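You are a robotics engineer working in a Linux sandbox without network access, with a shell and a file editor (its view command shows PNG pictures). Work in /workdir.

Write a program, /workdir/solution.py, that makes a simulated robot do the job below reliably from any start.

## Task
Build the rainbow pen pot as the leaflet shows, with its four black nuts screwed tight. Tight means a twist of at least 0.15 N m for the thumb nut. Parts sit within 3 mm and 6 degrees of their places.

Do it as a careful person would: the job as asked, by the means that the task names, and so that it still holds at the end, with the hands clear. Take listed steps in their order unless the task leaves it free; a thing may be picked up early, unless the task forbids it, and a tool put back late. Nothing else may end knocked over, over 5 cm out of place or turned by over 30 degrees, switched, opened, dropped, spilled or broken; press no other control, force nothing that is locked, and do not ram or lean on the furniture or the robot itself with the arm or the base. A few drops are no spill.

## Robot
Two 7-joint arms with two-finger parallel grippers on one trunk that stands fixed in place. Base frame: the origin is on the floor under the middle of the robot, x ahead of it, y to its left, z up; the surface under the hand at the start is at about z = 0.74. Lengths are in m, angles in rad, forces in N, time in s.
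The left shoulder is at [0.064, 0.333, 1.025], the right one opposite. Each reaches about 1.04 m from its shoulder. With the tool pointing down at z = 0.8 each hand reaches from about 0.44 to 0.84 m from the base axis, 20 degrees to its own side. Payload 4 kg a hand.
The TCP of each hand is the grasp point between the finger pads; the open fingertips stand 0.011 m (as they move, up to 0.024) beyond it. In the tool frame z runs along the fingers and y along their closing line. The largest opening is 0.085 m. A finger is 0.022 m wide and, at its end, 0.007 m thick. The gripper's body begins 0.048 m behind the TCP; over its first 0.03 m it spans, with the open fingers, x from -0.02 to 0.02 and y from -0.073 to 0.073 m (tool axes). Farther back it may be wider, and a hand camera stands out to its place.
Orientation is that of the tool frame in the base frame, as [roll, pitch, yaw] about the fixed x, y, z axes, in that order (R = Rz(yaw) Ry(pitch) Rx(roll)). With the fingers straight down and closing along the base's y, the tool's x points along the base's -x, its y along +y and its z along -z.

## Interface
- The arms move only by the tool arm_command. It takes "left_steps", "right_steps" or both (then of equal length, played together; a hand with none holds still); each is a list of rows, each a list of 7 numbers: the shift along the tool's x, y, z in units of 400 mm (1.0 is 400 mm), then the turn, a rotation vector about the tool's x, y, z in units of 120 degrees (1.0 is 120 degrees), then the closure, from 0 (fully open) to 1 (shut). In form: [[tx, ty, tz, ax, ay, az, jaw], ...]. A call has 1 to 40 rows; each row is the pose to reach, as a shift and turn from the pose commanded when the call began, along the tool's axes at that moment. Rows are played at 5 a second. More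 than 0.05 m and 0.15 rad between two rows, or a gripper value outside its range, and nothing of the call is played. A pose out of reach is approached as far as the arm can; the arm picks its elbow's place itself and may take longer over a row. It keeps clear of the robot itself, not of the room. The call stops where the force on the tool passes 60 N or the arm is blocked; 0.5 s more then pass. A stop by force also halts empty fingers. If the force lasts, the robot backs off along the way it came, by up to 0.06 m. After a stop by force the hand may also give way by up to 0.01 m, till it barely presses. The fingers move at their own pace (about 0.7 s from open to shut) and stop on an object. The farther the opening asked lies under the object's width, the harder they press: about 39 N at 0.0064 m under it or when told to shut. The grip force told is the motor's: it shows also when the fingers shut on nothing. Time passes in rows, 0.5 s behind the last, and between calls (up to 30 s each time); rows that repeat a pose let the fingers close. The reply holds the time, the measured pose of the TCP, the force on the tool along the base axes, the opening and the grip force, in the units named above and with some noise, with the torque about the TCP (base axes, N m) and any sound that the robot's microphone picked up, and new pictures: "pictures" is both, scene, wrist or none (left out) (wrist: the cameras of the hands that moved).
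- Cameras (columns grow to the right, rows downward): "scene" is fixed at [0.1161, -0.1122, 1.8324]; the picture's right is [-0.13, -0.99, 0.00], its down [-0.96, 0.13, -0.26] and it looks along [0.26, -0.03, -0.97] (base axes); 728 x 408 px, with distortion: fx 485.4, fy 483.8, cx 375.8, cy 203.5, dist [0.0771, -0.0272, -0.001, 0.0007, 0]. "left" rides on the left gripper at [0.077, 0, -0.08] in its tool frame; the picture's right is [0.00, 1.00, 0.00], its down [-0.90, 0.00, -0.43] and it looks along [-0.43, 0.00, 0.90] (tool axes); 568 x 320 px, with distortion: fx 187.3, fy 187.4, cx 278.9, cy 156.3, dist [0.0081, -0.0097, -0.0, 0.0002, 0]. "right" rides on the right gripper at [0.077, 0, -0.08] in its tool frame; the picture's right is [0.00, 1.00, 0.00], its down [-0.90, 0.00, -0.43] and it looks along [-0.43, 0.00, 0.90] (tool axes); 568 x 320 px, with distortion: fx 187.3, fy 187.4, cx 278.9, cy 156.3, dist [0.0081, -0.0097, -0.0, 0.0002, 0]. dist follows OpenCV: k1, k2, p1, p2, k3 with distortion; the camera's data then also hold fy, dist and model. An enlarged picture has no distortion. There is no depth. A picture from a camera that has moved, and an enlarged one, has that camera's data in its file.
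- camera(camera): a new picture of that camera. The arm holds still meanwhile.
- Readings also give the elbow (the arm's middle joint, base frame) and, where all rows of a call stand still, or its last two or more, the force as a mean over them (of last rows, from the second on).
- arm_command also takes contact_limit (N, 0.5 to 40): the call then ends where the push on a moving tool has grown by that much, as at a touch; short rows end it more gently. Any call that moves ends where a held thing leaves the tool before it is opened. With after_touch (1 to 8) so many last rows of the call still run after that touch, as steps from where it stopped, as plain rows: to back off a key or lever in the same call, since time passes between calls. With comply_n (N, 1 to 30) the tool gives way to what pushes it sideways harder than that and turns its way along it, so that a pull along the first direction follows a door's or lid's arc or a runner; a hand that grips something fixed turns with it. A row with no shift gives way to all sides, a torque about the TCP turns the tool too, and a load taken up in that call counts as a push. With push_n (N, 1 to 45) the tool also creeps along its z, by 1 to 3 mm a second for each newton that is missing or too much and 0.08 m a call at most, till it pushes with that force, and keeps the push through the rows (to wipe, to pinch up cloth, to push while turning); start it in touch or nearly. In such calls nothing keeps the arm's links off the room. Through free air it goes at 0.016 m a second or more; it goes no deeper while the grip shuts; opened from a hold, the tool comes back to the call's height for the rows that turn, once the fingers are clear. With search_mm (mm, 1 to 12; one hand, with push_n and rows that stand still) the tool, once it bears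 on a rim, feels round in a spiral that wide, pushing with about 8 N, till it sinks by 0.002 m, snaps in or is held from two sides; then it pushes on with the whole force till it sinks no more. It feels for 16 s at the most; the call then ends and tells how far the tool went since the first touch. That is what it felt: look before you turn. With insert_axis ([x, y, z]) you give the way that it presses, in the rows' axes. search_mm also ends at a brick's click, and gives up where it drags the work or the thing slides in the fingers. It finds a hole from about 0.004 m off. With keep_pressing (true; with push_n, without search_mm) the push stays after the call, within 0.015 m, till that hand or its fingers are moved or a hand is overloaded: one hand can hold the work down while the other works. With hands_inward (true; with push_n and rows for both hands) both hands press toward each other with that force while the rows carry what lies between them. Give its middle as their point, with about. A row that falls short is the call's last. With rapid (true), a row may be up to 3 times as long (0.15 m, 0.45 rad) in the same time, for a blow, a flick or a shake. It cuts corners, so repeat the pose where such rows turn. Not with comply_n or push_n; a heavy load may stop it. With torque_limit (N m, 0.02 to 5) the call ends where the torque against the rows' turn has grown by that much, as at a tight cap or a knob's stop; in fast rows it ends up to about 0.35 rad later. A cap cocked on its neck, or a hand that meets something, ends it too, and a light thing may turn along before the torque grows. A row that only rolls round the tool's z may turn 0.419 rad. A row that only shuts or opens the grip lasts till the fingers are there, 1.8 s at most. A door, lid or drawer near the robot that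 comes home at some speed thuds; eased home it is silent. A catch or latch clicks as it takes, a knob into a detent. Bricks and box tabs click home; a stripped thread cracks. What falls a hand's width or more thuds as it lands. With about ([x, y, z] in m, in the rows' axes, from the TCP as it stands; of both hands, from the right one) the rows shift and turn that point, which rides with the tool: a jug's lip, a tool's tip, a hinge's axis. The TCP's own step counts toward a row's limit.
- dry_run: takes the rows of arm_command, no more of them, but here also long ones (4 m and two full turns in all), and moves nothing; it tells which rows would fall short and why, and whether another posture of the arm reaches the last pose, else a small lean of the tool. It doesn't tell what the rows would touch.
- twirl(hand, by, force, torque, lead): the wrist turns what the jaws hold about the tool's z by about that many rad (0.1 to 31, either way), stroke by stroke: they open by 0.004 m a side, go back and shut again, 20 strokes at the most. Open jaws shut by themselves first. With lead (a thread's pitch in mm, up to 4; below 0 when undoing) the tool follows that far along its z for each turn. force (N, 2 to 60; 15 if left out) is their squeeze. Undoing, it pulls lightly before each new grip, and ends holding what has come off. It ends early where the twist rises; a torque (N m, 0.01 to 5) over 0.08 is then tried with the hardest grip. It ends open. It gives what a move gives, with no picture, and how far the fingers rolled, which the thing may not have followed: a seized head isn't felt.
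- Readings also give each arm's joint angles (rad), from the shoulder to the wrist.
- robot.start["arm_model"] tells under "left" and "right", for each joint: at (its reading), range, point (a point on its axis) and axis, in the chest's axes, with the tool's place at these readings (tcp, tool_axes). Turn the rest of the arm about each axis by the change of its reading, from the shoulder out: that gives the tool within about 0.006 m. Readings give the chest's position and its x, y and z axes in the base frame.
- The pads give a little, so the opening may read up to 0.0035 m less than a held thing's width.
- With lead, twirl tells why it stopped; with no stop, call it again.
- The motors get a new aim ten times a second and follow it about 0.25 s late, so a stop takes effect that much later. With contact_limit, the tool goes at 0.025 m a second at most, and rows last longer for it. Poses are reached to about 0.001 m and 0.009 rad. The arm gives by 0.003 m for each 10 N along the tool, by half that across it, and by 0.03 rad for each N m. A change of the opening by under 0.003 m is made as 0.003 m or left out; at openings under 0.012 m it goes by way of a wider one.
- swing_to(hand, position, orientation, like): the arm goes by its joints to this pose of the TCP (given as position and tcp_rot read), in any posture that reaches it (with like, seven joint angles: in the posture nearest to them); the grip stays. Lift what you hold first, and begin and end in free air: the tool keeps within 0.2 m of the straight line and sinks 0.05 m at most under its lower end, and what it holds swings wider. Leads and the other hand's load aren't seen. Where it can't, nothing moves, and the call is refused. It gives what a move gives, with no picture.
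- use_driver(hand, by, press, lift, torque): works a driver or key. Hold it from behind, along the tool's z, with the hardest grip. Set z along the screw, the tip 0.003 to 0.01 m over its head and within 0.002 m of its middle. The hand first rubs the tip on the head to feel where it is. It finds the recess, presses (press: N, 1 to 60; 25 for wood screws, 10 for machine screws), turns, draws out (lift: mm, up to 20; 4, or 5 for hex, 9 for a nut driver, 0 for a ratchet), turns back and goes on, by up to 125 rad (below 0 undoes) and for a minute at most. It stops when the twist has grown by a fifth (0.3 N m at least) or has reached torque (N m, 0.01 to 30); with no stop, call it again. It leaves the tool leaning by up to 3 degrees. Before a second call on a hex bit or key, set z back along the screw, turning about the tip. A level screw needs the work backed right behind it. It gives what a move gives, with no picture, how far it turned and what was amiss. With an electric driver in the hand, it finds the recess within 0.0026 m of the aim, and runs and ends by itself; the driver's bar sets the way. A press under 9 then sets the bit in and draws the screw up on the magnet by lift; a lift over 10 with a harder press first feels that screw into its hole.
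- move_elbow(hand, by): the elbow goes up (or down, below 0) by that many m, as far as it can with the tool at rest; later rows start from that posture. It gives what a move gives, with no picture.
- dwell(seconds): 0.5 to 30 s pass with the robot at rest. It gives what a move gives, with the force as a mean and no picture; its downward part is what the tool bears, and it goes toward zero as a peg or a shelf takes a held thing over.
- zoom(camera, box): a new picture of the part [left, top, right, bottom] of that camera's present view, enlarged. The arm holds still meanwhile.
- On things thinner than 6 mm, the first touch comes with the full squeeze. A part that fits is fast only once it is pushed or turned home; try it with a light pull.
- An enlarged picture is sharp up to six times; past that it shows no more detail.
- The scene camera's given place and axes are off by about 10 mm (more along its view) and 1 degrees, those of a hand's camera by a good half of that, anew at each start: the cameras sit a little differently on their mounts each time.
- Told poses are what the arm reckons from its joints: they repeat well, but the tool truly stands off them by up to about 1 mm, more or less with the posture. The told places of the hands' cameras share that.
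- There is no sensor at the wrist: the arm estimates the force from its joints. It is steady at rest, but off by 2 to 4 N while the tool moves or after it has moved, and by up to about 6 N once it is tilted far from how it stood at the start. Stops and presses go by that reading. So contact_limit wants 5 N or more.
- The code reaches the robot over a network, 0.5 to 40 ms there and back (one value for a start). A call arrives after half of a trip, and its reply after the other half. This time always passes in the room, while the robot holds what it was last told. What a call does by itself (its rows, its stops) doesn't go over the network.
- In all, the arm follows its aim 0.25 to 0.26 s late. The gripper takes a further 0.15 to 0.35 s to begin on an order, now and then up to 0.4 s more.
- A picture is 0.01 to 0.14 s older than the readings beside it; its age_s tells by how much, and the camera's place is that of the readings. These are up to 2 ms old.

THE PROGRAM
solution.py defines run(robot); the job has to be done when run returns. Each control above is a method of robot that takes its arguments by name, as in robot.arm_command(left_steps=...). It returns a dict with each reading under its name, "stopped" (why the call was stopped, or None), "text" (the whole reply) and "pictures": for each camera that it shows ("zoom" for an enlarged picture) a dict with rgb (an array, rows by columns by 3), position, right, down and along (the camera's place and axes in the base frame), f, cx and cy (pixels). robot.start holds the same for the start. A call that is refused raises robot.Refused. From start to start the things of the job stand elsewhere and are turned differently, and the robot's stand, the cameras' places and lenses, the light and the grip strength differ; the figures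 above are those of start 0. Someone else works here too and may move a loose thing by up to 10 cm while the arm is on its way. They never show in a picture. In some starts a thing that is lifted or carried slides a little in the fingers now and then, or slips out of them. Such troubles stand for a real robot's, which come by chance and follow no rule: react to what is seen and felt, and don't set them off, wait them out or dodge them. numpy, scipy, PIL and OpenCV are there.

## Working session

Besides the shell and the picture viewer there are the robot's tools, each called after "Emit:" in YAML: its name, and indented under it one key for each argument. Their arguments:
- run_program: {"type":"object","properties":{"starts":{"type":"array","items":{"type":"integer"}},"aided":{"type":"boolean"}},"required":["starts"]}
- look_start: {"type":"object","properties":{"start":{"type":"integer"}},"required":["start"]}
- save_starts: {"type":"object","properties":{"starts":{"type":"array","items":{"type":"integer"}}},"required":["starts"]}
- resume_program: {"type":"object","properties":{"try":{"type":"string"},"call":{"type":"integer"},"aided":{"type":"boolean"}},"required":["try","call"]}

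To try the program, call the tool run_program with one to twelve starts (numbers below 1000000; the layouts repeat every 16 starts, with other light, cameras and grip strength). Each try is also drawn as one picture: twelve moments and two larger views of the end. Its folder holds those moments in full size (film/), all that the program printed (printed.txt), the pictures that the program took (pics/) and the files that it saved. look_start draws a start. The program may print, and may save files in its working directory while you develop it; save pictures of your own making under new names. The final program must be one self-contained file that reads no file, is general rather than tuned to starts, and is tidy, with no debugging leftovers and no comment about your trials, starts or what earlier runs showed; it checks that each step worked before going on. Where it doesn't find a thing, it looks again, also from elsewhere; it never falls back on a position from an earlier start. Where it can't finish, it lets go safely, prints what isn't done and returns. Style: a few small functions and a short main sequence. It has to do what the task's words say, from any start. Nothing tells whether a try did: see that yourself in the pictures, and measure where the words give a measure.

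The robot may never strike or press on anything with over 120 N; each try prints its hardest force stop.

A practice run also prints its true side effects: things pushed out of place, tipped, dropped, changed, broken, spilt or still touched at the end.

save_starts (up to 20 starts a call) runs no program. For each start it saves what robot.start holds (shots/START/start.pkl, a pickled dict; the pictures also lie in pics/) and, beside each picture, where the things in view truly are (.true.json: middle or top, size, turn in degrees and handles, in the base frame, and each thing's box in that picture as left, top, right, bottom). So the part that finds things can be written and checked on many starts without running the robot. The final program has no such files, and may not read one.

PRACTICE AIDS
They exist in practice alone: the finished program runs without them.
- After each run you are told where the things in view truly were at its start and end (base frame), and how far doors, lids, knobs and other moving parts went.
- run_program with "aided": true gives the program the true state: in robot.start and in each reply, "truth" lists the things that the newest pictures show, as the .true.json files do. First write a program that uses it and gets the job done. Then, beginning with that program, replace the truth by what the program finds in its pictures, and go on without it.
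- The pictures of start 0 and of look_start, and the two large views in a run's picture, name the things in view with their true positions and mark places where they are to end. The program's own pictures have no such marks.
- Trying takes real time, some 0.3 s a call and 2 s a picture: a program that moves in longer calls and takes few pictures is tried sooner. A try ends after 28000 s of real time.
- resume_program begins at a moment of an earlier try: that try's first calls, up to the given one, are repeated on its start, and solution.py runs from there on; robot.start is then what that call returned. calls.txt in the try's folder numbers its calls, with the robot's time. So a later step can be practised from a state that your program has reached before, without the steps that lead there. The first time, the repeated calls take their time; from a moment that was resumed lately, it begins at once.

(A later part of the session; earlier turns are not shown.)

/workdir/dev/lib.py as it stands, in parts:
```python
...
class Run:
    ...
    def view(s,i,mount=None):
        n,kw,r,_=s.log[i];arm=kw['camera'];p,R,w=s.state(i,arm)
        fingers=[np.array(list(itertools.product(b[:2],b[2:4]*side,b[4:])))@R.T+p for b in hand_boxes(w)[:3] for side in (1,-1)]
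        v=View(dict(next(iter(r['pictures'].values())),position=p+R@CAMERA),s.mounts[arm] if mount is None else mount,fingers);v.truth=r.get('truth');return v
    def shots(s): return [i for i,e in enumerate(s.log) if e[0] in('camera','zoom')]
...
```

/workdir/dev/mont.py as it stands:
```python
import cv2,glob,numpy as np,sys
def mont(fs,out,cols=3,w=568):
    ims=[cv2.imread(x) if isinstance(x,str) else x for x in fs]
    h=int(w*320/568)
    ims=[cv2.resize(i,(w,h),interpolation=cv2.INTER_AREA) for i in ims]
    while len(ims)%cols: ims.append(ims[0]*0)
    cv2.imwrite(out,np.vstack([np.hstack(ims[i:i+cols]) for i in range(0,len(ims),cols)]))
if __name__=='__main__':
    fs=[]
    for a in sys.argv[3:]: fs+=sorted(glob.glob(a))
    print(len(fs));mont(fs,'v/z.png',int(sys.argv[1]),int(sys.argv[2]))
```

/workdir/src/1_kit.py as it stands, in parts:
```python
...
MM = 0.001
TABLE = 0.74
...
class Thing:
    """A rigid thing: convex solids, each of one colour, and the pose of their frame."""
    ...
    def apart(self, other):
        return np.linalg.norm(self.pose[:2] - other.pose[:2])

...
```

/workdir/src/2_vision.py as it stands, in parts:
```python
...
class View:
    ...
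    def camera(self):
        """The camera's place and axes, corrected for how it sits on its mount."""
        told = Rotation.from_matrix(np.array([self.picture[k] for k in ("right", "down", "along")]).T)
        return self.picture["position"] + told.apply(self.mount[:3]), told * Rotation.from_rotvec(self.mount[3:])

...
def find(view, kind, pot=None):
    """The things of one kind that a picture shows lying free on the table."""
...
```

```bash
cd /workdir && cat src/3_arm.py
```

```text
# ---------------------------------------------------------------- moving

def tool_axes(heading, lean):
    """The tool's axes: fingers down, camera toward heading, then tipped so that they point toward lean."""
    tipped = Rotation.from_rotvec([lean[1], -lean[0], 0]) * Rotation.from_euler("z", heading)
    return tipped.as_matrix() * [1, -1, -1]


def hand_boxes(opening):
    """The half of the hand on its +y side: finger, link, knuckle, palm and camera, as x, y and z ranges."""
    gap = opening / 2 / MM
    return MM * np.array([[-11, 11, gap, gap + 13, -22, 23.5], [-16, 16, gap, gap + 34, -48, -18],
                          [-20, 20, 0, 67, -62, -48], [-38, 38, 0, 45, -160, -82], [-56, 98, 0, 18, -160, -82]])


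def clearance(aim, opening, points):
    """How far the hand stays from the points on its way along the fingers to this aim."""
    x, y, z = ((points - aim[:3]) @ tool_axes(aim[3], aim[4:])).T
    return min(np.max([box[0] - x, x - box[1], abs(y) - box[3], z - box[5]], 0).min(initial=1)
               for box in hand_boxes(opening))


def raised(aim, z):
    return np.r_[aim[:2], z, aim[3:]]


def spaced(aims, step, turn):
    """Aims along a line of them, after the first, that lie no more than a step and a turn apart."""
    ways = np.diff(aims, axis=0)
    rows = np.r_[0, np.cumsum(np.maximum(np.linalg.norm(ways[:, :3], axis=1) / step,
                                         (abs(ways[:, 3]) + np.linalg.norm(ways[:, 4:], axis=1)) / turn))]
    stops = np.linspace(0, rows[-1], int(rows[-1]) + 2)[1:]
    return list(np.transpose([np.interp(stops, rows, column) for column in np.transpose(aims)]))


class Arm:
    """One arm. An aim is (x, y, z, heading, lean x, lean y) of its tool."""

    def __init__(self, robot, name):
        self.robot, self.name, self.side = robot, name, 1 if name == "left" else -1
        self.shoulder = np.array(robot.start["arm_model"][name]["point"][1]) + robot.start["chest position"]
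        self.mount, self.calibrated, self.parallax, self.opening = np.zeros(6), False, [0], 85 * MM
        self.home = np.array([0.465, 0.46 * self.side, 1.0, 0.3 * self.side, 0, 0])
        self.settle(robot.start)

    def read(self, reply):
        self.position, self.joints, self.elbow, self.width, turn = (
            np.array(reply[f"{self.name}_{key}"]) for key in ("position", "joint angles", "elbow", "grip_width", "tcp_rot"))
        self.axes = Rotation.from_euler("xyz", turn).as_matrix()
        return reply

    def settle(self, reply):
        """Takes the pose at which the robot itself has left the tool as the aim."""
        self.read(reply)
        self.aim = np.r_[self.position, self.bearing(self.position) - self.side * self.joints[6], 0, 0]
        self.aim = self.measured()
        return reply

    def measured(self):
        """The aim that the tool stands at by its readings."""
        x, y, z = self.axes[:, 2]
        lean = np.array([x, y]) / np.sinc(np.arccos(np.clip(-z, -1, 1)) / np.pi)
        turn = tool_axes(self.aim[3], lean).T @ self.axes
        return np.r_[self.position, self.aim[3] - np.arctan2(turn[1, 0], turn[0, 0]), lean]

    def bearing(self, point):
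        return np.arctan2(point[1] - self.shoulder[1], point[0] - self.shoulder[0])

    def twist(self, aim):
        """How far the wrist is rolled from the middle of its range."""
        return wrap(aim[3] - self.bearing(aim))

    def unwound(self, aim):
        """The same aim with the heading that lies within the wrist's range."""
        return np.r_[aim[:3], self.bearing(aim) + self.twist(aim), aim[4:]]

    def strain(self, aim):
        """How far the wrist lies outside its easy distance from the shoulder, or across the trunk."""
        span = np.linalg.norm(aim[:3] - 0.31 * tool_axes(aim[3], aim[4:])[:, 2] - self.shoulder)
        return max(0.26 - span, span - 0.715, (-self.side * self.bearing(aim) - 1.22) / 2, 0)

    def holds(self, width):
        return self.opening == 0 and abs(self.width - width) < 1.6 * MM

    def empty(self):
        return self.opening == 0 and self.width < 5 * MM

    def move(self, aim=None, opening=None, via=(), step=0.04, turn=0.14, hold=1, **options):
        """Goes to an aim, straight or by way of others; tells whether it got there without a stop."""
        aim = self.aim if aim is None else np.array(aim, float)
        self.opening = self.opening if opening is None else opening
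        path = spaced([self.aim, *via, aim], step, turn) + [aim] * hold
        for first in range(0, len(path), 20):
            axes, rows = tool_axes(self.aim[3], self.aim[4:]), []
            for stop in path[first:first + 20]:
                rotation = Rotation.from_matrix(axes.T @ tool_axes(stop[3], stop[4:])).as_rotvec()
                if rows and rotation @ rows[-1][3:6] < -1:
                    rotation *= 1 - 2 * np.pi / np.linalg.norm(rotation)
                rows.append(np.r_[(stop - self.aim)[:3] @ axes / 0.4, rotation / np.radians(120),
                                  1 - self.opening / (85 * MM)].tolist())
            reply = self.read(self.robot.arm_command(**{f"{self.name}_steps": rows}, **options))
            self.aim = stop.copy()
            if reply["stopped"] or np.linalg.norm(self.position - stop[:3]) > 8 * MM:
                self.aim = self.measured()
                return False
        return True

    def travel(self, aim, opening=None, **options):
        """Goes through free air, keeping the wrist's roll in range, the elbow up and the shoulder unwound."""
        aim = self.unwound(aim)
        arrived = self.move(aim, opening, **options)
        if self.joints[1] < 0 or not (arrived or self.empty()):
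            note("UNWIND", self.name, arrived, self.joints, aim)
            self.move(self.home)
            self.settle(self.robot.swing_to(
                hand=self.name, position=self.home[:3].tolist(), orientation=[np.pi, 0, self.home[3]],
                like=[-self.home[3], 0.35, 0, 1.6, 0, 1.2, 0]))
            note("swung", self.joints, self.aim)
            arrived = self.move(aim)
        self.aim += (self.measured() - self.aim) / 3
        if abs((self.elbow - self.shoulder)[:2] @ unit(self.bearing(aim) + np.pi / 2)) > 0.16:
            self.read(self.robot.move_elbow(hand=self.name, by=0.3))
        return arrived

    def lower(self, aim):
        """Goes slowly to an aim and stops at a touch."""
        return self.move(aim, contact_limit=10, hold=0)

    def lift(self):
        return self.aim[2] > TRAVEL - 2 * MM or self.move(raised(self.aim, TRAVEL), hold=0)

    def park(self):
        if np.linalg.norm(self.position - self.home[:3]) > 0.02:
            self.lift()
            self.travel(self.home)

    def twirl(self, by=4 * np.pi, twist=min(TWISTS)):
        """Screws the nut between the fingers on by up to this angle; tells whether it withstood the twist."""
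        reply = self.settle(self.robot.twirl(hand=self.name, by=by, lead=1, torque=twist))
        self.opening = self.width
        note("twirl", twist, reply["fingers rolled"], reply["strokes"], reply["stopped"], self.aim, self.width)
        return "torque asked" in (reply["stopped"] or "")

    def look(self, points=None):
        """A picture from this hand, enlarged to frame the points if there are any."""
        if points is None:
            reply = self.robot.camera(camera=self.name)
        else:
            x, y, z = ((points - self.position) @ self.axes - CAMERA).T
            wide, depth = self.robot.start["pictures"][self.name], 0.903 * z - 0.43 * x
            pixels = np.c_[y, -0.903 * x - 0.43 * z] / depth[:, None] * wide["f"] + [wide["cx"], wide["cy"]]
            size = np.array(wide["rgb"].shape[1::-1])
            half = size * min(0.5, ((np.ptp(pixels, axis=0) / 2 + 16) / size).max())
            middle = np.clip((pixels.min(0) + pixels.max(0)) / 2, half, size - half)
            reply = self.robot.zoom(camera=self.name, box=np.r_[middle - half, middle + half].tolist())
        fingers = [np.array(list(itertools.product(box[:2], box[2:4] * side, box[4:]))) @ self.axes.T + self.position
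                   for box in hand_boxes(self.width)[:3] for side in (1, -1)]
        picture = dict(next(iter(reply["pictures"].values())), position=self.position + self.axes @ CAMERA)
        return View(picture, self.mount, fingers)
```

```bash
cd /workdir && cat src/4_job.py
```

```text
# ---------------------------------------------------------------- gripping

class Grip:
    """A way to hold a part: with which arm, turned how far from it, shifted along it and leaning.

    With shut, the closed fingers stand on the part instead.
    """

    def __init__(self, arm, part, turn, shift, lean, shut=False):
        self.arm, self.part, self.turn, self.lean = arm, part, turn, np.array(lean)
        self.opening, self.marks, self.slopes = 0 if shut else part.width + 10 * MM, None, None
        self.plain = arm.name == "right" and part.upright and not (shift or self.lean.any())
        ahead, _, (x, y, z) = tool_axes(0, lean)
        corner = abs(x) * 11 * MM + abs(y) * (self.opening / 2 + 7 * MM)
        depth = 0 if shut else 7 * MM if part.tipped and not part.round else part.height - 2 * MM - corner
        self.inside = -shift * ahead + [0, 0, FINGERTIP + (depth - part.height / 2) / z]

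    def aim(self, pose=None):
        """The aim at which the fingers stand round the part at this pose, just clear of what it rests on."""
        pose = self.part.pose if pose is None else pose
        heading = pose[5] + self.turn
        lean = self.lean @ [unit(heading), unit(heading + np.pi / 2)]
        return np.r_[pose[:3] - tool_axes(heading, lean) @ self.inside, heading, lean]

    def cost(self, obstacles, pose=None):
        aim, part = self.aim(pose), self.part
        strain = max(self.arm.strain(aim), self.arm.strain(raised(aim, TRAVEL)))
        room = clearance(aim, self.opening, obstacles)
        missed = sum(np.exp(-abs(wrap(aim - tried, np.pi)) @ [50, 50, 0, 1.5, 2, 2])
                     for arm, tried in part.missed if arm is self.arm)
        lean = abs(self.lean + [0.45 * (part.round and not part.upright), 0]) @ [6, 15]
        return (strain / MM + max(0, 3 - room / MM) * 2 + max(0, 1 - room / 0.02) + abs(self.arm.twist(aim)) ** 3 / 20
                + 4 * (not self.plain) + lean + 50 * abs(self.inside[0]) + part.tipped * self.turn + 5 * missed)

    def holds(self):
        return self.arm.holds(self.part.width)

    def expect(self):
        """Sets the part's pose to where the hand should be holding it."""
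        self.part.pose = np.r_[self.arm.position + self.arm.axes @ self.inside, 0, 0, self.arm.measured()[3] - self.turn]

    def measure(self):
        """Finds how the part sits in the fingers while it still rests on the table; tells whether it sits well.

        The camera puts near and far things at slightly different places; the sticks tell by how much.
        """
        arm, part, planned, from_afar = self.arm, self.part, self.inside, self.part.pose[:3].copy()
        view = arm.look(part.bodies()[0])
        keep("held", held=(part.kind, part.pose), mount=self.arm.mount)
        fit(view, part, part.flat, [4 * MM, 2 * MM, MM])
        points, self.slopes = marks(view, part)
        self.marks, self.inside = (points - arm.position) @ arm.axes, (part.pose[:3] - arm.position) @ arm.axes
        if not part.round:
            arm.parallax.append((part.pose[:3] - from_afar) @ arm.axes[:, 0])
        self.inside[0] -= np.median(arm.parallax)
        self.turn = arm.measured()[3] - part.pose[5]
        note("held", part.kind, self.inside * 1000, agreement(view, part), self.arm.width, truth_in_hand(self.arm))
        return np.linalg.norm(self.inside - planned) < 5 * MM and agreement(view, part) > 0.45

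    def follow(self, view):
        """Allows for any slide in the fingers, by finding the part's edges again in a later picture."""
        slides = np.mgrid[-5:5.1:1, 0:1, -8:8.1:0.5].reshape(3, -1).T * MM
        pixels = view.project((self.marks + slides[:, None]) @ self.arm.axes.T + self.arm.position)
        likeness = (view.sample(view.slopes(), pixels) @ self.slopes.conj()).real / len(self.slopes)
        slide = slides[(likeness - abs(slides) @ [30, 0, 10]).argmax()]
        note("SLID" if np.linalg.norm(slide) > 0.6 * MM else "same", slide * 1000, likeness.max())
        self.marks, self.inside = self.marks + slide, self.inside + slide
        self.expect()

    def take(self):
        """Shuts the fingers on the part and lifts it; tells whether they hold it."""
        arm, aim = self.arm, self.aim()
        aim[3] = arm.aim[3] + wrap(aim[3] - arm.aim[3])
        start = aim - np.r_[tool_axes(aim[3], aim[4:])[:, 2], 0, 0, 0] * 22 * MM
        arm.move(raised(start, TRAVEL), hold=0)
        if arm.lower(start) and arm.lower(aim):
            arm.move(opening=0)
        if self.holds() and (not self.plain or self.measure()):
            return arm.move(raised(arm.aim, LOW), hold=0) and self.holds()
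        note("MISSED", self.part.kind, arm.width * 1000, (arm.position - aim[:3]) * 1000)
        self.part.missed.append((arm, aim))
        return False

    def release(self):
        """Opens the fingers, draws them back along their own line and lifts them."""
        self.arm.move(opening=self.opening)
        if self.lean.any():
            self.arm.move(self.arm.aim - np.r_[self.arm.axes[:, 2], 0, 0, 0] * 22 * MM, hold=0)
        self.arm.lift()


def grips(arm, part, shut=False):
    """The ways to take a part; one that is not upright needs a lean from which the hand can turn it over."""
    turns = np.linspace(0, 2 * np.pi, 2 if 5 in part.flat and not shut else 16, endpoint=False)
    shifts = [0] if shut else [0, -0.004, 0.004] if part.round else [0, -0.02, 0.02, -0.035, 0.035]
    leans = [lean for lean in LEANS if lean <= 0 or part.upright or not part.round]
    side_leans = LEANS[:3] if part.upright and not part.round else [0]
    return [Grip(arm, part, turn, shift, lean, shut)
            for turn, shift, *lean in itertools.product(turns, shifts, leans, side_leans)]


# ---------------------------------------------------------------- the table

class Table:
    """What lies on the table, and the two arms that work at it."""

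    def __init__(self, robot):
        self.left, self.right = Arm(robot, "left"), Arm(robot, "right")
        self.loose, self.strays, self.field, self.pot, self.leaflet = [], [], [], None, []
        self.surveys = itertools.cycle([(0.45, 0), (0.39, -0.08), (0.52, 0.08)])

    def use(self, arm):
        """Gets the other arm out of this one's way."""
        (self.left if arm is self.right else self.right).park()

    def sweep(self, arm, x, stations):
        """Pictures from above a row of stations, out with the camera on one side and back with it on the other."""
        self.use(arm)
        arm.lift()
        views = []
        for heading, row in ((-np.pi / 2, stations), (np.pi / 2, stations[::-1])):
            for y in row:
                arm.travel([x, y, 1.03, heading, 0, 0], opening=85 * MM)
                views.append(arm.look())
        if not arm.calibrated:
            arm.calibrated = calibrate(views, 30 * MM) and calibrate(views, 8 * MM)
            note("mount", arm.name, arm.mount * 1000, arm.calibrated)
        return views

    def survey(self):
        """Finds the loose parts, the base and the leaflet; each call looks from other places."""
        x, shift = next(self.surveys)
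        views = (self.sweep(self.left, x, np.array([-0.02, 0.2]) + shift)
                 + self.sweep(self.right, x, np.array([-0.55, -0.35, -0.15, 0.05]) + shift))
        things = distinct(sightings(views, 8 * MM, self.pot))
        self.pot = self.pot or next((thing for thing in things if thing.kind == "wood"), None)
        self.loose, self.strays = [thing for thing in things if thing.kind != "wood"], []
        self.field += [corner[:2] for thing in things for corner in thing.bodies()[0][::6]]
        if not len(self.leaflet):
            self.leaflet = leaflet(tall_points(views))
        note("SURVEY", "".join(sorted(t.kind[:2] for t in self.loose)), len(self.loose), self.pot and self.pot.pose, len(self.leaflet))
        keep("survey", loose=[(t.kind, t.pose) for t in self.loose], leaflet=self.leaflet)

    def obstacles(self, part=None):
        """Points on everything but this part."""
        things = self.loose + self.strays + [self.pot]
        return np.vstack([self.leaflet] + [thing.rims() for thing in things if thing is not part])

    def best_grip(self, parts, shut=False):
        costs = {}
        for part in parts:
            points = self.obstacles(part)
            points = points[np.linalg.norm(points[:, :2] - part.pose[:2], axis=1) < 0.22]
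            costs.update({grip: grip.cost(points) for arm in (self.right, self.left) for grip in grips(arm, part, shut)})
        best = min(costs, key=costs.get)
        note("grip", best.arm.name, best.part.kind, best.aim(), "shift", best.inside[0], "cost", costs[best], shut)
        return best

    def hover(self, grip):
        self.use(grip.arm)
        grip.arm.travel(raised(grip.aim(), TRAVEL), opening=grip.opening)

    def confirm(self, arm, part):
        """Looks at a part and round it; tells whether all lies as it was thought to."""
        found, unchanged = False, True
        for frame in (part.pose[:3] + 0.07 * np.array([[1, 1, 0], [1, -1, 0], [-1, -1, 0], [-1, 1, 0]]), None):
            view = arm.look(frame)
            for thing in (thing for kind, _ in LAYERS for thing in find(view, kind, self.pot) if thing.apart(part) < 0.16):
                known = min((other for other in self.loose + self.strays if other.kind == thing.kind), key=thing.apart, default=None)
                if known is None or known.apart(thing) > (40 if known is part and thing.score > 0.7 else 17) * MM:
                    note("STRAY", thing.kind, thing.pose[[0, 1, 5]], thing.score)
                    self.strays.append(thing)
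                    unchanged = False
                elif known is part and agreement(view, thing := posture(view, thing)) > 0.5:
                    note("seen" if thing.upright else "TIPPED", thing.kind, (thing.pose - known.pose)[:2] * 1000, agreement(view, thing))
                    unchanged &= not part.moved(thing) and (part.tipped, part.upright) == (thing.tipped, thing.upright)
                    found = True
                    part.update(thing)
                elif known is not part and known.moved(thing):
                    known.update(thing)
                    unchanged = False
            if found:
                return unchanged
        note("LOST", part.kind, part.pose[[0, 1, 5]])
        self.loose.remove(part)
        return False

    def drag(self, part):
        """Draws a hemmed-in part into the open, with the fingertips on its top."""
        grip, others = self.best_grip([part], shut=True), cKDTree(self.obstacles(part)[:, :2])
        way = max(45 * MM * unit(np.arange(12) * np.pi / 6).T,
                  key=lambda way: others.query(part.rims()[:, :2] + way * [[[0.2]], [[0.5]], [[1]]])[0].min(1).prod())
        self.hover(grip)
        grip.arm.lower(raised(grip.arm.aim, grip.aim()[2] - 4 * MM))
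        note("DRAG", part.kind, way, grip.arm.position - grip.aim()[:3])
        pressed = grip.arm.aim - [0, 0, 3 * MM, 0, 0, 0]
        grip.arm.move(pressed + np.r_[way, 0, 0, 0, 0], via=[pressed] * 2, step=0.006)
        grip.arm.lift()
        part.pose[:2] += way
        part.missed.clear()

    def approach(self, kind):
        """Hovers over a part of this kind till a picture confirms that it can be taken; gives the grip for it."""
        surveys = 0
        for _ in range(20):
            parts = [part for part in self.loose if part.kind == kind]
            if parts:
                self.hover(grip := self.best_grip(parts))
                if self.confirm(grip.arm, grip.part):
                    if len(grip.part.missed) < 2 and clearance(grip.aim(), grip.opening, self.obstacles(grip.part)) > MM:
                        return grip
                    self.drag(grip.part)
            elif (surveys := surveys + 1) <= 3:
                self.survey()
        raise Unfinished(f"no {kind} part could be found and taken")

    def route(self, arm, goal):
        """A short curve to the goal that keeps off the pot, within the arm's reach and among the parts."""
        t, centre = np.linspace(0, 1, 40)[:, None], self.pot.pose[:2]
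        knots = np.vstack([centre + np.mgrid[-0.4:0.41:0.1, -0.4:0.41:0.1].reshape(2, -1).T, arm.aim[:2], goal[:2]])
        curves = ((1 - t) ** 3 * arm.aim[:2] + 3 * t * (1 - t) ** 2 * knots[:, None, None]
                  + 3 * t ** 2 * (1 - t) * knots[:, None] + t ** 3 * goal[:2]).reshape(-1, len(t), 2)
        risk = (1 + np.clip(0.18 - np.linalg.norm(curves - centre, axis=2), 0, 0.1) * 100
                + 15 * (Delaunay(self.field).find_simplex(curves) < 0)
                + 100 * (abs(np.linalg.norm(curves - arm.shoulder[:2], axis=2) - 0.48) > 0.22))
        steps = np.linalg.norm(np.diff(curves, axis=1), axis=2)
        return curves[(steps * (risk[:, 1:] + risk[:, :-1])).sum(1).argmin()]

    def carry(self, grip, goal):
        """Takes the held part above a goal, round the pot and low while there is room; tells whether it got there."""
        arm = grip.arm
        path = np.linspace(raised(arm.aim, LOW), raised(arm.unwound(goal), LOW), 40)
        path[:, :2] = self.route(arm, goal)
        clear = [np.linalg.norm(aim[:2] - self.pot.pose[:2]) > 0.16 + abs(grip.inside[0]) and abs(aim[4:]).sum() < 0.1
                 and clearance(aim, grip.opening, self.leaflet) > 0.02 for aim in path]
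        low = (clear + [False]).index(False)
        keep("route", path=path, low=low, pot=self.pot.pose, field=self.field, leaflet=self.leaflet)
        arrived = low == 0 or arm.move(path[low - 1], via=path[:low])
        if arm.empty() or arrived and all(clear):
            return not arm.empty()
        rest = [raised(aim, TRAVEL) for aim in path[min(low, len(path) - 1):]]
        return arm.lift() and arm.travel(rest[-1], via=rest, step=0.025)

    def free_place(self, grip):
        """A pose on the table, clear of everything, at which the right hand can take the part plainly."""
        part, points = grip.part, self.obstacles(grip.part)
        spots = np.mgrid[0.2:0.8:0.02, -0.7:0.3:0.02].reshape(2, -1).T
        field = Delaunay(self.field)
        spots = spots[field.find_simplex(spots) >= 0]
        others, away = cKDTree(points[:, :2]), np.linalg.norm(spots - self.pot.pose[:2], axis=1)
        awkward = sum(np.maximum(0, abs(np.linalg.norm(spots - arm.shoulder[:2], axis=1) - 0.47) - 0.16)
                      for arm in (self.right, grip.arm))
        choices = []
        for yaw in part.pose[5] + np.arange(-3, 3.1, 0.5):
            line = np.linspace(-0.5, 0.5, 5)[:, None] * (part.size[0] - part.size[1]) * unit(yaw)
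            room = (others.query(spots[:, None] + line)[0] * (field.find_simplex(spots[:, None] + line) >= 0)).min(1)
            costs = (np.maximum(0, 45 * MM - room) + np.maximum(0, 0.17 - away) / 2 + awkward) / MM + 5 * away
            for number in costs.argsort()[:60:4]:
                pose = np.r_[spots[number], TABLE + part.height / 2, 0, 0, yaw]
                choices.append((costs[number] + grip.cost(points, pose) + abs(yaw - part.pose[5]) / 3, pose))
        note("free", *min(choices, key=lambda choice: choice[0]))
        return min(choices, key=lambda choice: choice[0])[1]

    def put_down(self, grip):
        """Lays what the hand carries on a free place of the table, right side up if it was tipped, and lets go."""
        arm, part = grip.arm, grip.part
        carried = arm.opening == 0 and not arm.empty() and arm.position[2] > TABLE + 40 * MM
        if carried:
            if not part.upright:
                grip.lean = np.array([min(grip.lean[0] + 1.25, 0.95), 0] if part.round else [0, 0.85])
            pose = self.free_place(grip)
            if self.carry(grip, grip.aim(pose)) or not arm.empty():
                arm.lower(raised(arm.aim, grip.aim(pose)[2] - 2 * MM))
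            self.loose[self.loose.index(part)] = Thing(part.kind, *pose[[0, 1, 5]])
        lost = arm.empty()
        grip.release()
        if lost:
            note("EMPTY", part.kind)
            self.survey()


# ---------------------------------------------------------------- building

def layers():
    """The leaflet's steps: each one's kind of part and its slots, as poses on the base."""
    floor = 9 * MM
    for kind, places in LAYERS:
        height = np.ptp(SHAPES[kind][:, 2])
        yield kind, [np.array([x, y, floor + height / 2 + THREAD * (kind == "nut"), 0, 0, yaw]) for x, y, yaw in places]
        floor += height


def above(arm, pot, slot):
    """The aim above a slot with the camera along it, or for a corner slot looking across the pot."""
    aims = [np.r_[place(slot[:3], pot.pose)[:2], TRAVEL, pot.pose[5] + slot[5] + turn, 0, 0] for turn in (0, np.pi)]
    if slot[0] and slot[1]:
        aims = [np.r_[aims[0][:3], pot.pose[5] + np.arctan2(*way), 0, 0] for way in ([0, -slot[0]], [-slot[1], 0])]
    return min(aims, key=lambda aim: abs(arm.twist(aim)))


def locate_pot(table, slot=np.zeros(6), grip=None):
    """Measures the pot from above this slot, and how the part in this grip sits."""
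    arm, pot, enough = table.right, table.pot, 0.55
    for _ in range(4):
        arm.travel(above(arm, pot, slot))
        if grip and not grip.holds():
            return
        held, before = [grip.part] if grip else [], pot.pose.copy()
        if grip:
            grip.expect()
        view = arm.look(np.vstack([body for thing in [pot] + held for body in thing.bodies()]))
        if grip:
            grip.follow(view)
        keep("pot", pot=(pot.pose, pot.solids), held=grip and (grip.part.kind, grip.part.pose), mount=arm.mount)
        fit(view, pot, pot.flat, [5 * MM, 2 * MM, MM], held)
        note("pot", (pot.pose - before)[[0, 1, 5]] * 1000, agreement(view, pot, held))
        if abs(pot.pose - before) @ [1, 1, 0, 0, 0, POST] < 4 * MM and agreement(view, pot, held) > enough:
            return
        if agreement(view, pot, held) < 0.65:
            search(arm.look(), pot)
            enough = 0.4
            note("SEARCH", (pot.pose - before)[[0, 1, 5]] * 1000)
    raise Unfinished("the pot could not be made out")


def thread_on(table, grip, slot):
    """Lowers the held part over its posts, feeling round for them if it lands on top; tells whether it went down."""
    arm, part, pot = grip.arm, grip.part, table.pot
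    if not table.carry(grip, above(arm, pot, slot)):
        return False
    locate_pot(table, slot, grip)
    turn = 0 if part.round else wrap(pot.pose[5] + slot[5] - part.pose[5], np.pi)
    aim = grip.aim(np.r_[place(slot[:3], pot.pose), 0, 0, part.pose[5] + turn])
    height = aim[2] + TABLE + 125 * MM - (place(slot[:3], pot.pose)[2] - part.height / 2)
    for touch in range(7 if part.kind == "nut" else 14):
        spot = aim + np.r_[0.8 * MM * np.sqrt(touch) * unit(aim[3] + 0.7 + 2.4 * touch), 0, 0, 0, 0]
        if grip.holds() and arm.move(raised(spot, height), hold=0):
            arm.lower(spot)
        note("down", touch, (arm.measured() - aim)[:3] * 1000)
        if not grip.holds() or arm.position[2] - aim[2] < (3 if part.kind == "nut" else 7) * MM:
            return grip.holds()
        note("BLOCKED")
        height = arm.position[2] + 3 * MM
    if part.kind == "nut":
        arm.move(arm.aim + [0, 0, 0, 1, 0, 0])      # a turn backward frees it, should it have caught the thread
    arm.lift()
    return False


def shows_new_part(table, kind, slot):
    """Whether the part just let go of is seen at its slot; if so, it is part of the pot from now on."""
    arm, pot = table.right, table.pot
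    for attempt in range(3):
        if attempt:
            locate_pot(table)
            arm.travel(np.r_[place(slot[:3], pot.pose)[:2], TRAVEL, 1.5 - attempt, 0, 0])
        pot.solids.append((kind, place(SHAPES[kind], slot)))
        view = arm.look(np.vstack(pot.bodies()))
        keep("new", pot=(pot.pose, pot.solids), mount=table.right.mount)
        fit(view, pot, pot.flat, [3 * MM, MM])
        note("new", kind, agreement(view, pot, last=True), agreement(view, pot))
        if agreement(view, pot, last=True) > 0.3:
            return True
        pot.solids.pop()
    return False


def add(table, kind, slots):
    """Fetches a part of this kind and fits it at the nearest of these slots; gives the slots left."""
    for _ in range(14):
        grip = table.approach(kind)
        slot = min(slots, key=lambda slot: np.linalg.norm(place(slot[:3], table.pot.pose) - grip.part.pose[:3]))
        at_pot = False
        try:
            if grip.take() and grip.plain:
                at_pot = (thread_on(table, grip, slot)
                          or grip.arm.empty() and np.linalg.norm((grip.arm.position - table.pot.pose[:3])[:2]) < 0.08)
        finally:
            if not at_pot:
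                table.put_down(grip)
        if at_pot:
            if kind == "nut" and grip.holds():
                grip.arm.twirl()
            grip.release()
            if shows_new_part(table, kind, slot):
                table.loose.remove(grip.part)
                return [other for other in slots if other is not slot]
            note("GONE", kind)
            table.survey()
    raise Unfinished(f"a {kind} part could not be fitted")


# ---------------------------------------------------------------- tightening

def steady(table, nuts):
    """The left hand takes one of these nuts from the side; gives the aim to go back to."""
    arm, points, choices = table.left, table.obstacles(), []
    for nut, heading in itertools.product(nuts, np.radians([-90, -105, -75])):
        along = np.r_[tool_axes(heading, 1.3 * unit(heading))[:, 2], 0, 0, 0]
        aim = np.r_[nut[:2], nut[2] + 3 * MM, heading, 1.3 * unit(heading)] - along * 11 * MM
        room = clearance(aim, 44 * MM, points[(points[:, 2] > nut[2] - THREAD) & (np.linalg.norm(points - nut, axis=1) > 0.03)])
        choices.append((arm.strain(aim - along * 0.1) + max(0, 0.04 - room) + abs(heading + np.pi / 2) / 100, aim, along))
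    _, aim, along = min(choices, key=lambda choice: choice[0])
    if arm.move(aim - along * 0.1, opening=44 * MM) and arm.lower(aim):
        arm.move(opening=0)
    note("steady", np.array([c[0] for c in choices]), aim, arm.width, arm.joints)
    return aim - along * 0.1


def tighten(arm, nut, helper):
    """Screws a nut down and firms it with a short stroke; tells whether it withstood both.

    The jaws close across the line to the helping hand, so that the pot cannot roll the nut out of them.
    """
    heading = wrap(np.arctan2(*(nut - helper.position)[1::-1]) + 0.8, np.pi) - 0.5
    aim = np.r_[nut[:2], nut[2] + 14 * MM, heading, 0, 0]
    arm.travel(raised(aim, TRAVEL), opening=36 * MM)

    def withstands(*stroke):
        return arm.width > 30 * MM and arm.lower(arm.unwound(aim)) and arm.twirl(*stroke)

    tight = any(withstands() for _ in range(5)) and any(withstands(0.6, twist) for twist in TWISTS)
    note("TIGHT", tight)
    arm.lift()
    return tight


def turn_pot(table):
    """Turns the pot half round on the table, by the top stick that suits the wrist's range best."""
    arm, pot = table.right, table.pot
    middle = arm.bearing(pot.pose) + np.pi / 2
    start = min((np.r_[place(slot[:3], pot.pose) + [0, 0, 20 * MM], middle + wrap(pot.pose[5] + slot[5] - middle, np.pi), 0, 0]
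                 for kind, slots in layers() for slot in slots if kind in ("blue", "purple")), key=lambda aim: abs(aim[3] - middle))
    arm.travel(raised(start, TRAVEL), opening=30 * MM)
    if arm.lower(start) and arm.move(opening=0) and arm.holds(18 * MM):
        arm.move(np.r_[2 * pot.pose[:2] - start[:2], start[2], start[3] - np.pi, 0, 0], step=0.01, turn=0.08)
        pot.pose[5] += arm.aim[3] - start[3]
    note("turned", start, arm.aim, arm.joints)
    arm.move(opening=30 * MM)
    arm.lift()


def tighten_nuts(table):
    """Tightens the nuts on the pot's right half while the left hand holds it, and turns it round for the rest."""
    left, right, loose = table.left, table.right, set(range(4))
    for _ in range(7):
        locate_pot(table)
        if not loose:
            return
        nuts = [place(slot[:3], table.pot.pose) for slot in dict(layers())["nut"]]
        on_right = {number for number in range(4) if nuts[number][1] < table.pot.pose[1] + 5 * MM}
        if not loose & on_right:
            turn_pot(table)
            continue
        right.travel(np.r_[nuts[min(loose & on_right)][:2], TRAVEL, -0.3, 0, 0])
        back = steady(table, [nut for number, nut in enumerate(nuts) if number not in on_right])
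        try:
            loose -= set(itertools.takewhile(lambda number: left.holds(26 * MM) and tighten(right, nuts[number], left),
                                             sorted(loose & on_right)))
        finally:
            left.move(opening=44 * MM)
            left.move(back)
            left.park()
    if loose:
        raise Unfinished(f"{len(loose)} of the nuts could not be tightened")


def run(robot):
    table = Table(robot)
    try:
        for _ in range(3):
            if table.pot is None:
                table.survey()
        if table.pot is None:
            raise Unfinished("the base could not be found")
        for kind, slots in layers():
            while slots:
                slots = add(table, kind, slots)
        tighten_nuts(table)
        print("The pot is built and its four nuts are tight.")
    except (Unfinished, robot.Refused) as reason:
        print("Not done:", reason)
    table.right.park()
```

```bash
cd /workdir && cat dev/sv3.py dev/ng.py dev/lib.py dev/build.sh dev/log.py dev/tags.sh; ls runs | tail -30
```

```text
import sys; sys.path.insert(0,'/workdir/dev')
from lib import *
from multiprocessing import Pool
def one(d):
    r=Run(d[5:]);out=[];last=-1
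    old=[l.split()[3:5] for l in open(d+'/notes.txt') if 'SURVEY' in l]
    for n,(t,i,k) in enumerate([x for x in r.kept if x[0]=='survey']):
        idx=[j for j in r.shots() if last<j<=i and 'sweep' in r.log[j][3]];last=i
        if n and len(sys.argv)<3: break
        pk=[k for t,j,k in r.kept if t in('pot','new') and j<i];pot=None
        if pk: pot=Thing('wood',0,0,0);pot.pose=pk[-1]['pot'][0].copy();pot.solids=pk[-1]['pot'][1]
        g=sightings([r.view(j) for j in idx],8*MM,pot);th=distinct(g)
        s=''.join(sorted(t.kind[:2] for t in th if t.kind!='wood'))
        weak=sorted((len(x),x[0][1].kind) for x in g if any(t is y for _,t in x for y in th))[:3]
        out.append('%s #%d %d %s wood%d weak%s'%(d[5:],n,len(s)//2,'same' if s==old[n][0] else s+' was '+old[n][0],sum(t.kind=='wood' for t in th),weak))
    return out
if __name__=='__main__':
    for o in Pool(2).imap(one,sorted(glob.glob(f'runs/{sys.argv[1]}*'))): print('\n'.join(o))
import sys; sys.path.insert(0,'/workdir/dev')
from lib import *
from multiprocessing import Pool
def one(d):
    r=Run(d[5:]);out=[];last=-1
    for n,(t,i,k) in enumerate([x for x in r.kept if x[0]=='survey']):
        idx=[j for j in r.shots() if last<j<=i and 'sweep' in r.log[j][3]];last=i
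        pk=[k for t,j,k in r.kept if t in('pot','new') and j<i];pot=None
        if pk: pot=Thing('wood',0,0,0);pot.pose=pk[-1]['pot'][0].copy();pot.solids=pk[-1]['pot'][1]
        gs=[]
        for v in [r.view(j) for j in idx]:
            for th in find(v,'nut',pot):
                g=next((g for g in gs if g[0][1].apart(th)<8*MM),None)
                if g is None: gs.append(g:=[])
                g.append((v,th))
        gs=[g for g in gs if np.ptp([v.camera()[0] for v,_ in g],axis=0).max()>.12]
        for g in gs:
            sc=[t.score for _,t in g]
            if max(sc)<0.8 and not any(h is not g and len(h)>=len(g) and h[0][1].apart(g[0][1])<17*MM for h in gs):
                v,t=max(g,key=lambda s:s[1].score);u=(v.project(t.pose[:3])*3).astype(int)
                im=cv2.copyMakeBorder(draw(v,[t],3),80,80,80,80,0)[u[1]:u[1]+160,u[0]:u[0]+160].copy()
                cv2.putText(im,'%s n%d %.2f'%(d[-3:],len(g),np.mean(sc)),(2,150),0,.5,(0,0,255),1);out.append(im)
    return out
if __name__=='__main__':
    ims=sum(Pool(2).map(one,sorted(sum((glob.glob(f'runs/{b}*') for b in sys.argv[1:]),[]))),[]);print(len(ims))
    ims=ims[:54];ims+= [ims[0]*0]*(-len(ims)%9)
    cv2.imwrite('v/z.png',np.vstack([np.hstack(ims[i:i+9]) for i in range(0,len(ims),9)]))
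import pickle,sys,glob,time,os
sys.path.insert(0,'/workdir/dev')
from mont import mont
def note(*a): pass
def keep(*a,**k): pass
def truth_in_hand(a): pass
for f in sorted(glob.glob('/workdir/src/[0-9]_*.py')): exec(compile(open(f).read(),f,'exec'))
np.set_printoptions(linewidth=200,precision=4,suppress=True)
COL=dict(table=(255,255,255),nut=(0,0,0),bead=(200,100,255),red=(0,0,255),orange=(0,128,255),wood=(90,150,190),yellow=(0,255,255),green=(0,160,0),blue=(255,0,0),purple=(160,0,110))
def cmap(v):
    im=np.zeros(v.names.shape+(3,),'u1')
    for k,c in COL.items(): im[v.names==k]=c
    return im
class Run:
    def __init__(s,name):
        d=glob.glob(f'/workdir/runs/{name}')[-1];s.dir=d
        s.log,k=pickle.load(open(d+'/log.pkl','rb'));s.kept=[(t,i,pickle.loads(b)) for t,i,b in k];s.mounts={'left':np.zeros(6),'right':np.zeros(6)}
        for l in open(d+'/notes.txt'):
            if '] mount' in l: s.mounts[l.split()[3]]=np.array(eval(l[l.index('[',2):l.rindex(']')+1]))/1000
    def state(s,i,arm):
        for e in s.log[i::-1]:
            if arm+'_position' in e[2]: r=e[2];return np.array(r[arm+'_position']),Rotation.from_euler('xyz',r[arm+'_tcp_rot']).as_matrix(),r[arm+'_grip_width']
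    def view(s,i,mount=None):
        n,kw,r,_=s.log[i];arm=kw['camera'];p,R,w=s.state(i,arm)
        fingers=[np.array(list(itertools.product(b[:2],b[2:4]*side,b[4:])))@R.T+p for b in hand_boxes(w)[:3] for side in (1,-1)]
        v=View(dict(next(iter(r['pictures'].values())),position=p+R@CAMERA),s.mounts[arm] if mount is None else mount,fingers);v.truth=r.get('truth');return v
    def shots(s): return [i for i,e in enumerate(s.log) if e[0] in('camera','zoom')]
def draw(view,things,k=2,hand=True):
    im=cv2.resize(np.clip(view.rgb[:,:,::-1]*200,0,255).astype('u1'),None,fx=k,fy=k,interpolation=cv2.INTER_CUBIC)
    for b in view.hand if hand else []:
        c,p=hull(view,b);cv2.polylines(im,[((p[c]+.5)*k).astype(int)],True,(255,255,0),1)
    for t in things:
        P,N,_=outline(view,t,[o for o in things if o is not t])
        for u in view.project(place(P,t.pose)): cv2.circle(im,tuple((((u+.5)*k-.5)*16).astype(int).tolist()),16,(0,255,0),-1,cv2.LINE_AA,4)
        u=view.project(t.pose[:3])*k
        if hasattr(t,'score'): cv2.putText(im,'%s %.2f'%(t.kind[:2],t.score),(int(u[0])+8,int(u[1])-8),0,.45,(0,0,255),1,cv2.LINE_AA)
    return im
def shown(v): return draw(v,[x for k in SHAPES for x in find(v,k)])
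#!/bin/bash
cd /workdir; cat src/[0-9]_*.py "$@" dev/log.py > solution.py; python3 -c "import solution"


# ======================= DEV WRAPPER =======================
import pickle, time, traceback, sys
class Rec:
    def __init__(s, robot):
        s.r = robot; s.start = robot.start; s.Refused = robot.Refused; s.log = [('start', {}, robot.start, '')]
    def __getattr__(s, name):
        f = getattr(s.r, name)
        def call(**kw):
            r = f(**kw)
            who = '/'.join(x.name for x in traceback.extract_stack()[-5:-1])
            d = dict(r); d.pop('text', None) if not r.get('stopped') and name == 'arm_command' and 'sound' not in r['text'] and 'heard' not in r['text'] else None
            s.log.append((name, kw, d, who))
            if r.get('stopped'): note('STOP', who, r['stopped'][:150])
            return r
        return call
REC = None
NOTES = []
def note(*a):
    t = next((e[2]['time'] for e in REC.log[::-1] if 'time' in e[2]), 0)
    NOTES.append('[%d %.0fs] ' % (len(REC.log) - 1, t) + ' '.join(str(np.round(x, 4).tolist()) if isinstance(x, (np.ndarray, float, np.floating)) else str(x) for x in a))
def keep(tag, **kw): REC.log.append(('keep:' + tag, kw, {}, '')) if False else KEPT.append((tag, len(REC.log) - 1, pickle.dumps(kw)))
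KEPT = []
_run = run
def run(robot):
    global REC
    REC = Rec(robot); t0 = time.time()
    try:
        _run(REC)
    except Exception:
        NOTES.append(traceback.format_exc()); print(traceback.format_exc()[-600:])
    finally:
        open('notes.txt', 'w').write('\n'.join(NOTES) + '\n')
        pickle.dump((REC.log, KEPT), open('log.pkl', 'wb'))
        print('wall %.0f cpu %.0f' % (time.time() - t0, time.process_time()))
def truth_in_hand(arm):
    t = REC.log[-1][2].get('truth') or []
    near = [o for o in t if 'centre' in o and 'base' not in o['name'] and np.linalg.norm(np.array(o['centre']) - arm.position) < 0.045]
    return [(((np.array(o['centre']) - arm.position) @ arm.axes * 1000).round(1).tolist(), o.get('tilt')) for o in near]
#!/bin/bash
for d in runs/$1_start*; do echo "$(basename $d): $(grep -oE '\] (SURVEY|STRAY|LOST|MISSED|SLID|BLOCKED|EMPTY|SEARCH|UNWIND|TIGHT|DONE|STOP|[A-Z]{4,})' $d/notes.txt | cut -c3- | sort | uniq -c | awk '{printf "%s:%s ",$2,$1}')"; done
023_start97
023_start98
023_start99
024_start112
024_start113
024_start114
024_start115
024_start116
024_start117
024_start118
024_start120
024_start121
024_start122
024_start123
024_start124
025_start125
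025_start126
025_start127
025_start128
025_start129
025_start130
025_start131
025_start132
025_start133
025_start134
025_start135
025_start136
026_start133
027_start133
028_start133
```

```bash
cd /workdir && cat > dev/ng2.py <<'E'
import sys; sys.path.insert(0,'/workdir/dev')
from lib import *
from multiprocessing import Pool
def one(d):
    r=Run(d[5:]);out=[];last=-1
    for n,(t,i,k) in enumerate([x for x in r.kept if x[0]=='survey'][:3]):
        idx=[j for j in r.shots() if last<j<=i and 'sweep' in r.log[j][3]];last=i
        pk=[k for t,j,k in r.kept if t in('pot','new') and j<i];pot=None
        if pk: pot=Thing('wood',0,0,0);pot.pose=pk[-1]['pot'][0].copy();pot.solids=pk[-1]['pot'][1]
        gs=[]
        for v in [r.view(j) for j in idx]:
            for th in find(v,'nut',pot):
                g=next((g for g in gs if g[0][1].apart(th)<8*MM),None)
                if g is None: gs.append(g:=[])
                g.append((v,th))
        gs=[g for g in gs if np.ptp([v.camera()[0] for v,_ in g],axis=0).max()>.12]
        foot=k['leaflet'][k['leaflet'][:,2]<TABLE+.01]
        for g in gs:
            sc=[t.score for _,t in g]
            if max(sc)<0.85 and not any(h is not g and len(h)>=len(g) and h[0][1].apart(g[0][1])<17*MM for h in gs):
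                p=g[0][1].pose
                near=foot[np.argmin(abs(foot[:,1]-p[1]))]
                out.append('%s #%d n%d %s at %s behind foot %.3f dy %.3f'%(d[5:],n,len(g),np.round(sc,2),p[:2].round(3),p[0]-near[0],p[1]-near[1]))
    return out
if __name__=='__main__':
    for o in Pool(2).imap(one,sorted(sum((glob.glob(f'runs/{b}*') for b in sys.argv[1:]),[]))):
        if o: print('\n'.join(o))
E
time python3 dev/ng2.py 023 024 025
```

```text
023_start100 #1 n2 [0.5 0.5] at [ 0.751 -0.31 ] behind foot 0.093 dy 0.000
023_start101 #1 n2 [0.6 0.4] at [ 0.709 -0.302] behind foot 0.031 dy 0.000
023_start101 #2 n2 [0.45 0.5 ] at [ 0.7   -0.261] behind foot 0.026 dy -0.004
023_start102 #0 n2 [0.61 0.4 ] at [ 0.784 -0.308] behind foot 0.086 dy 0.001
023_start109 #1 n2 [0.55 0.5 ] at [ 0.831 -0.224] behind foot 0.101 dy -0.003
023_start110 #2 n2 [0.55 0.4 ] at [ 0.757 -0.23 ] behind foot 0.026 dy 0.006
023_start96 #0 n4 [0.8  0.65 0.6  0.6 ] at [ 0.204 -0.315] behind foot -0.436 dy -0.003
023_start96 #1 n4 [0.55 0.65 0.7  0.65] at [ 0.205 -0.314] behind foot -0.435 dy -0.002
023_start97 #1 n2 [0.45 0.4 ] at [ 0.771 -0.384] behind foot 0.032 dy -0.001
023_start99 #1 n2 [0.5 0.5] at [ 0.693 -0.398] behind foot 0.030 dy -0.007
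024_start112 #0 n2 [0.65 0.65] at [ 0.205 -0.316] behind foot -0.435 dy 0.004
024_start112 #1 n2 [0.45 0.65] at [ 0.203 -0.313] behind foot -0.436 dy 0.007
024_start112 #1 n2 [0.44 0.5 ] at [ 0.725 -0.393] behind foot 0.085 dy 0.002
024_start112 #1 n2 [0.4 0.4] at [ 0.668 -0.435] behind foot 0.027 dy 0.004
024_start112 #2 n4 [0.6  0.55 0.6  0.6 ] at [ 0.204 -0.315] behind foot -0.435 dy 0.005
024_start113 #0 n2 [0.45 0.4 ] at [ 0.84  -0.406] behind foot 0.100 dy 0.006
024_start114 #2 n2 [0.5  0.53] at [ 0.718 -0.4  ] behind foot 0.066 dy -0.001
024_start114 #2 n2 [0.5  0.45] at [ 0.675 -0.413] behind foot 0.024 dy 0.000
024_start115 #2 n2 [0.55 0.4 ] at [ 0.68  -0.354] behind foot 0.025 dy 0.004
024_start116 #0 n2 [0.4  0.45] at [ 0.737 -0.328] behind foot 0.073 dy -0.004
024_start118 #1 n2 [0.4 0.5] at [ 0.727 -0.326] behind foot 0.035 dy -0.007
024_start118 #1 n2 [0.4 0.4] at [ 0.73  -0.351] behind foot 0.035 dy -0.002
024_start118 #2 n3 [0.4 0.6 0.4] at [ 0.722 -0.358] behind foot 0.026 dy 0.006
024_start123 #0 n2 [0.5 0.4] at [ 0.646 -0.25 ] behind foot 0.024 dy -0.003
024_start124 #0 n2 [0.45 0.5 ] at [ 0.766 -0.271] behind foot 0.028 dy 0.007
024_start124 #1 n2 [0.5  0.45] at [ 0.845 -0.278] behind foot 0.107 dy -0.000
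025_start125 #2 n2 [0.45 0.4 ] at [ 0.754 -0.262] behind foot 0.026 dy 0.003
025_start127 #0 n2 [0.5 0.4] at [ 0.777 -0.274] behind foot 0.034 dy -0.004
025_start127 #0 n2 [0.4  0.45] at [ 0.844 -0.313] behind foot 0.100 dy 0.002
025_start128 #0 n3 [0.75 0.6  0.65] at [ 0.204 -0.316] behind foot -0.439 dy 0.000
025_start128 #0 n2 [0.4 0.4] at [ 0.718 -0.403] behind foot 0.074 dy 0.004
025_start128 #1 n4 [0.5  0.65 0.65 0.65] at [ 0.205 -0.316] behind foot -0.437 dy 0.001
025_start128 #2 n3 [0.6 0.6 0.6] at [ 0.206 -0.314] behind foot -0.437 dy 0.002
025_start134 #1 n2 [0.65 0.6 ] at [ 0.797 -0.331] behind foot 0.100 dy -0.006
025_start134 #2 n2 [0.57 0.45] at [ 0.772 -0.323] behind foot 0.074 dy 0.002
025_start136 #0 n2 [0.4 0.5] at [ 0.668 -0.271] behind foot 0.025 dy 0.001
025_start136 #0 n3 [0.45 0.5  0.4 ] at [ 0.665 -0.23 ] behind foot 0.026 dy -0.003
real	1m55.456s
user	3m37.284s
sys	0m3.756s
```

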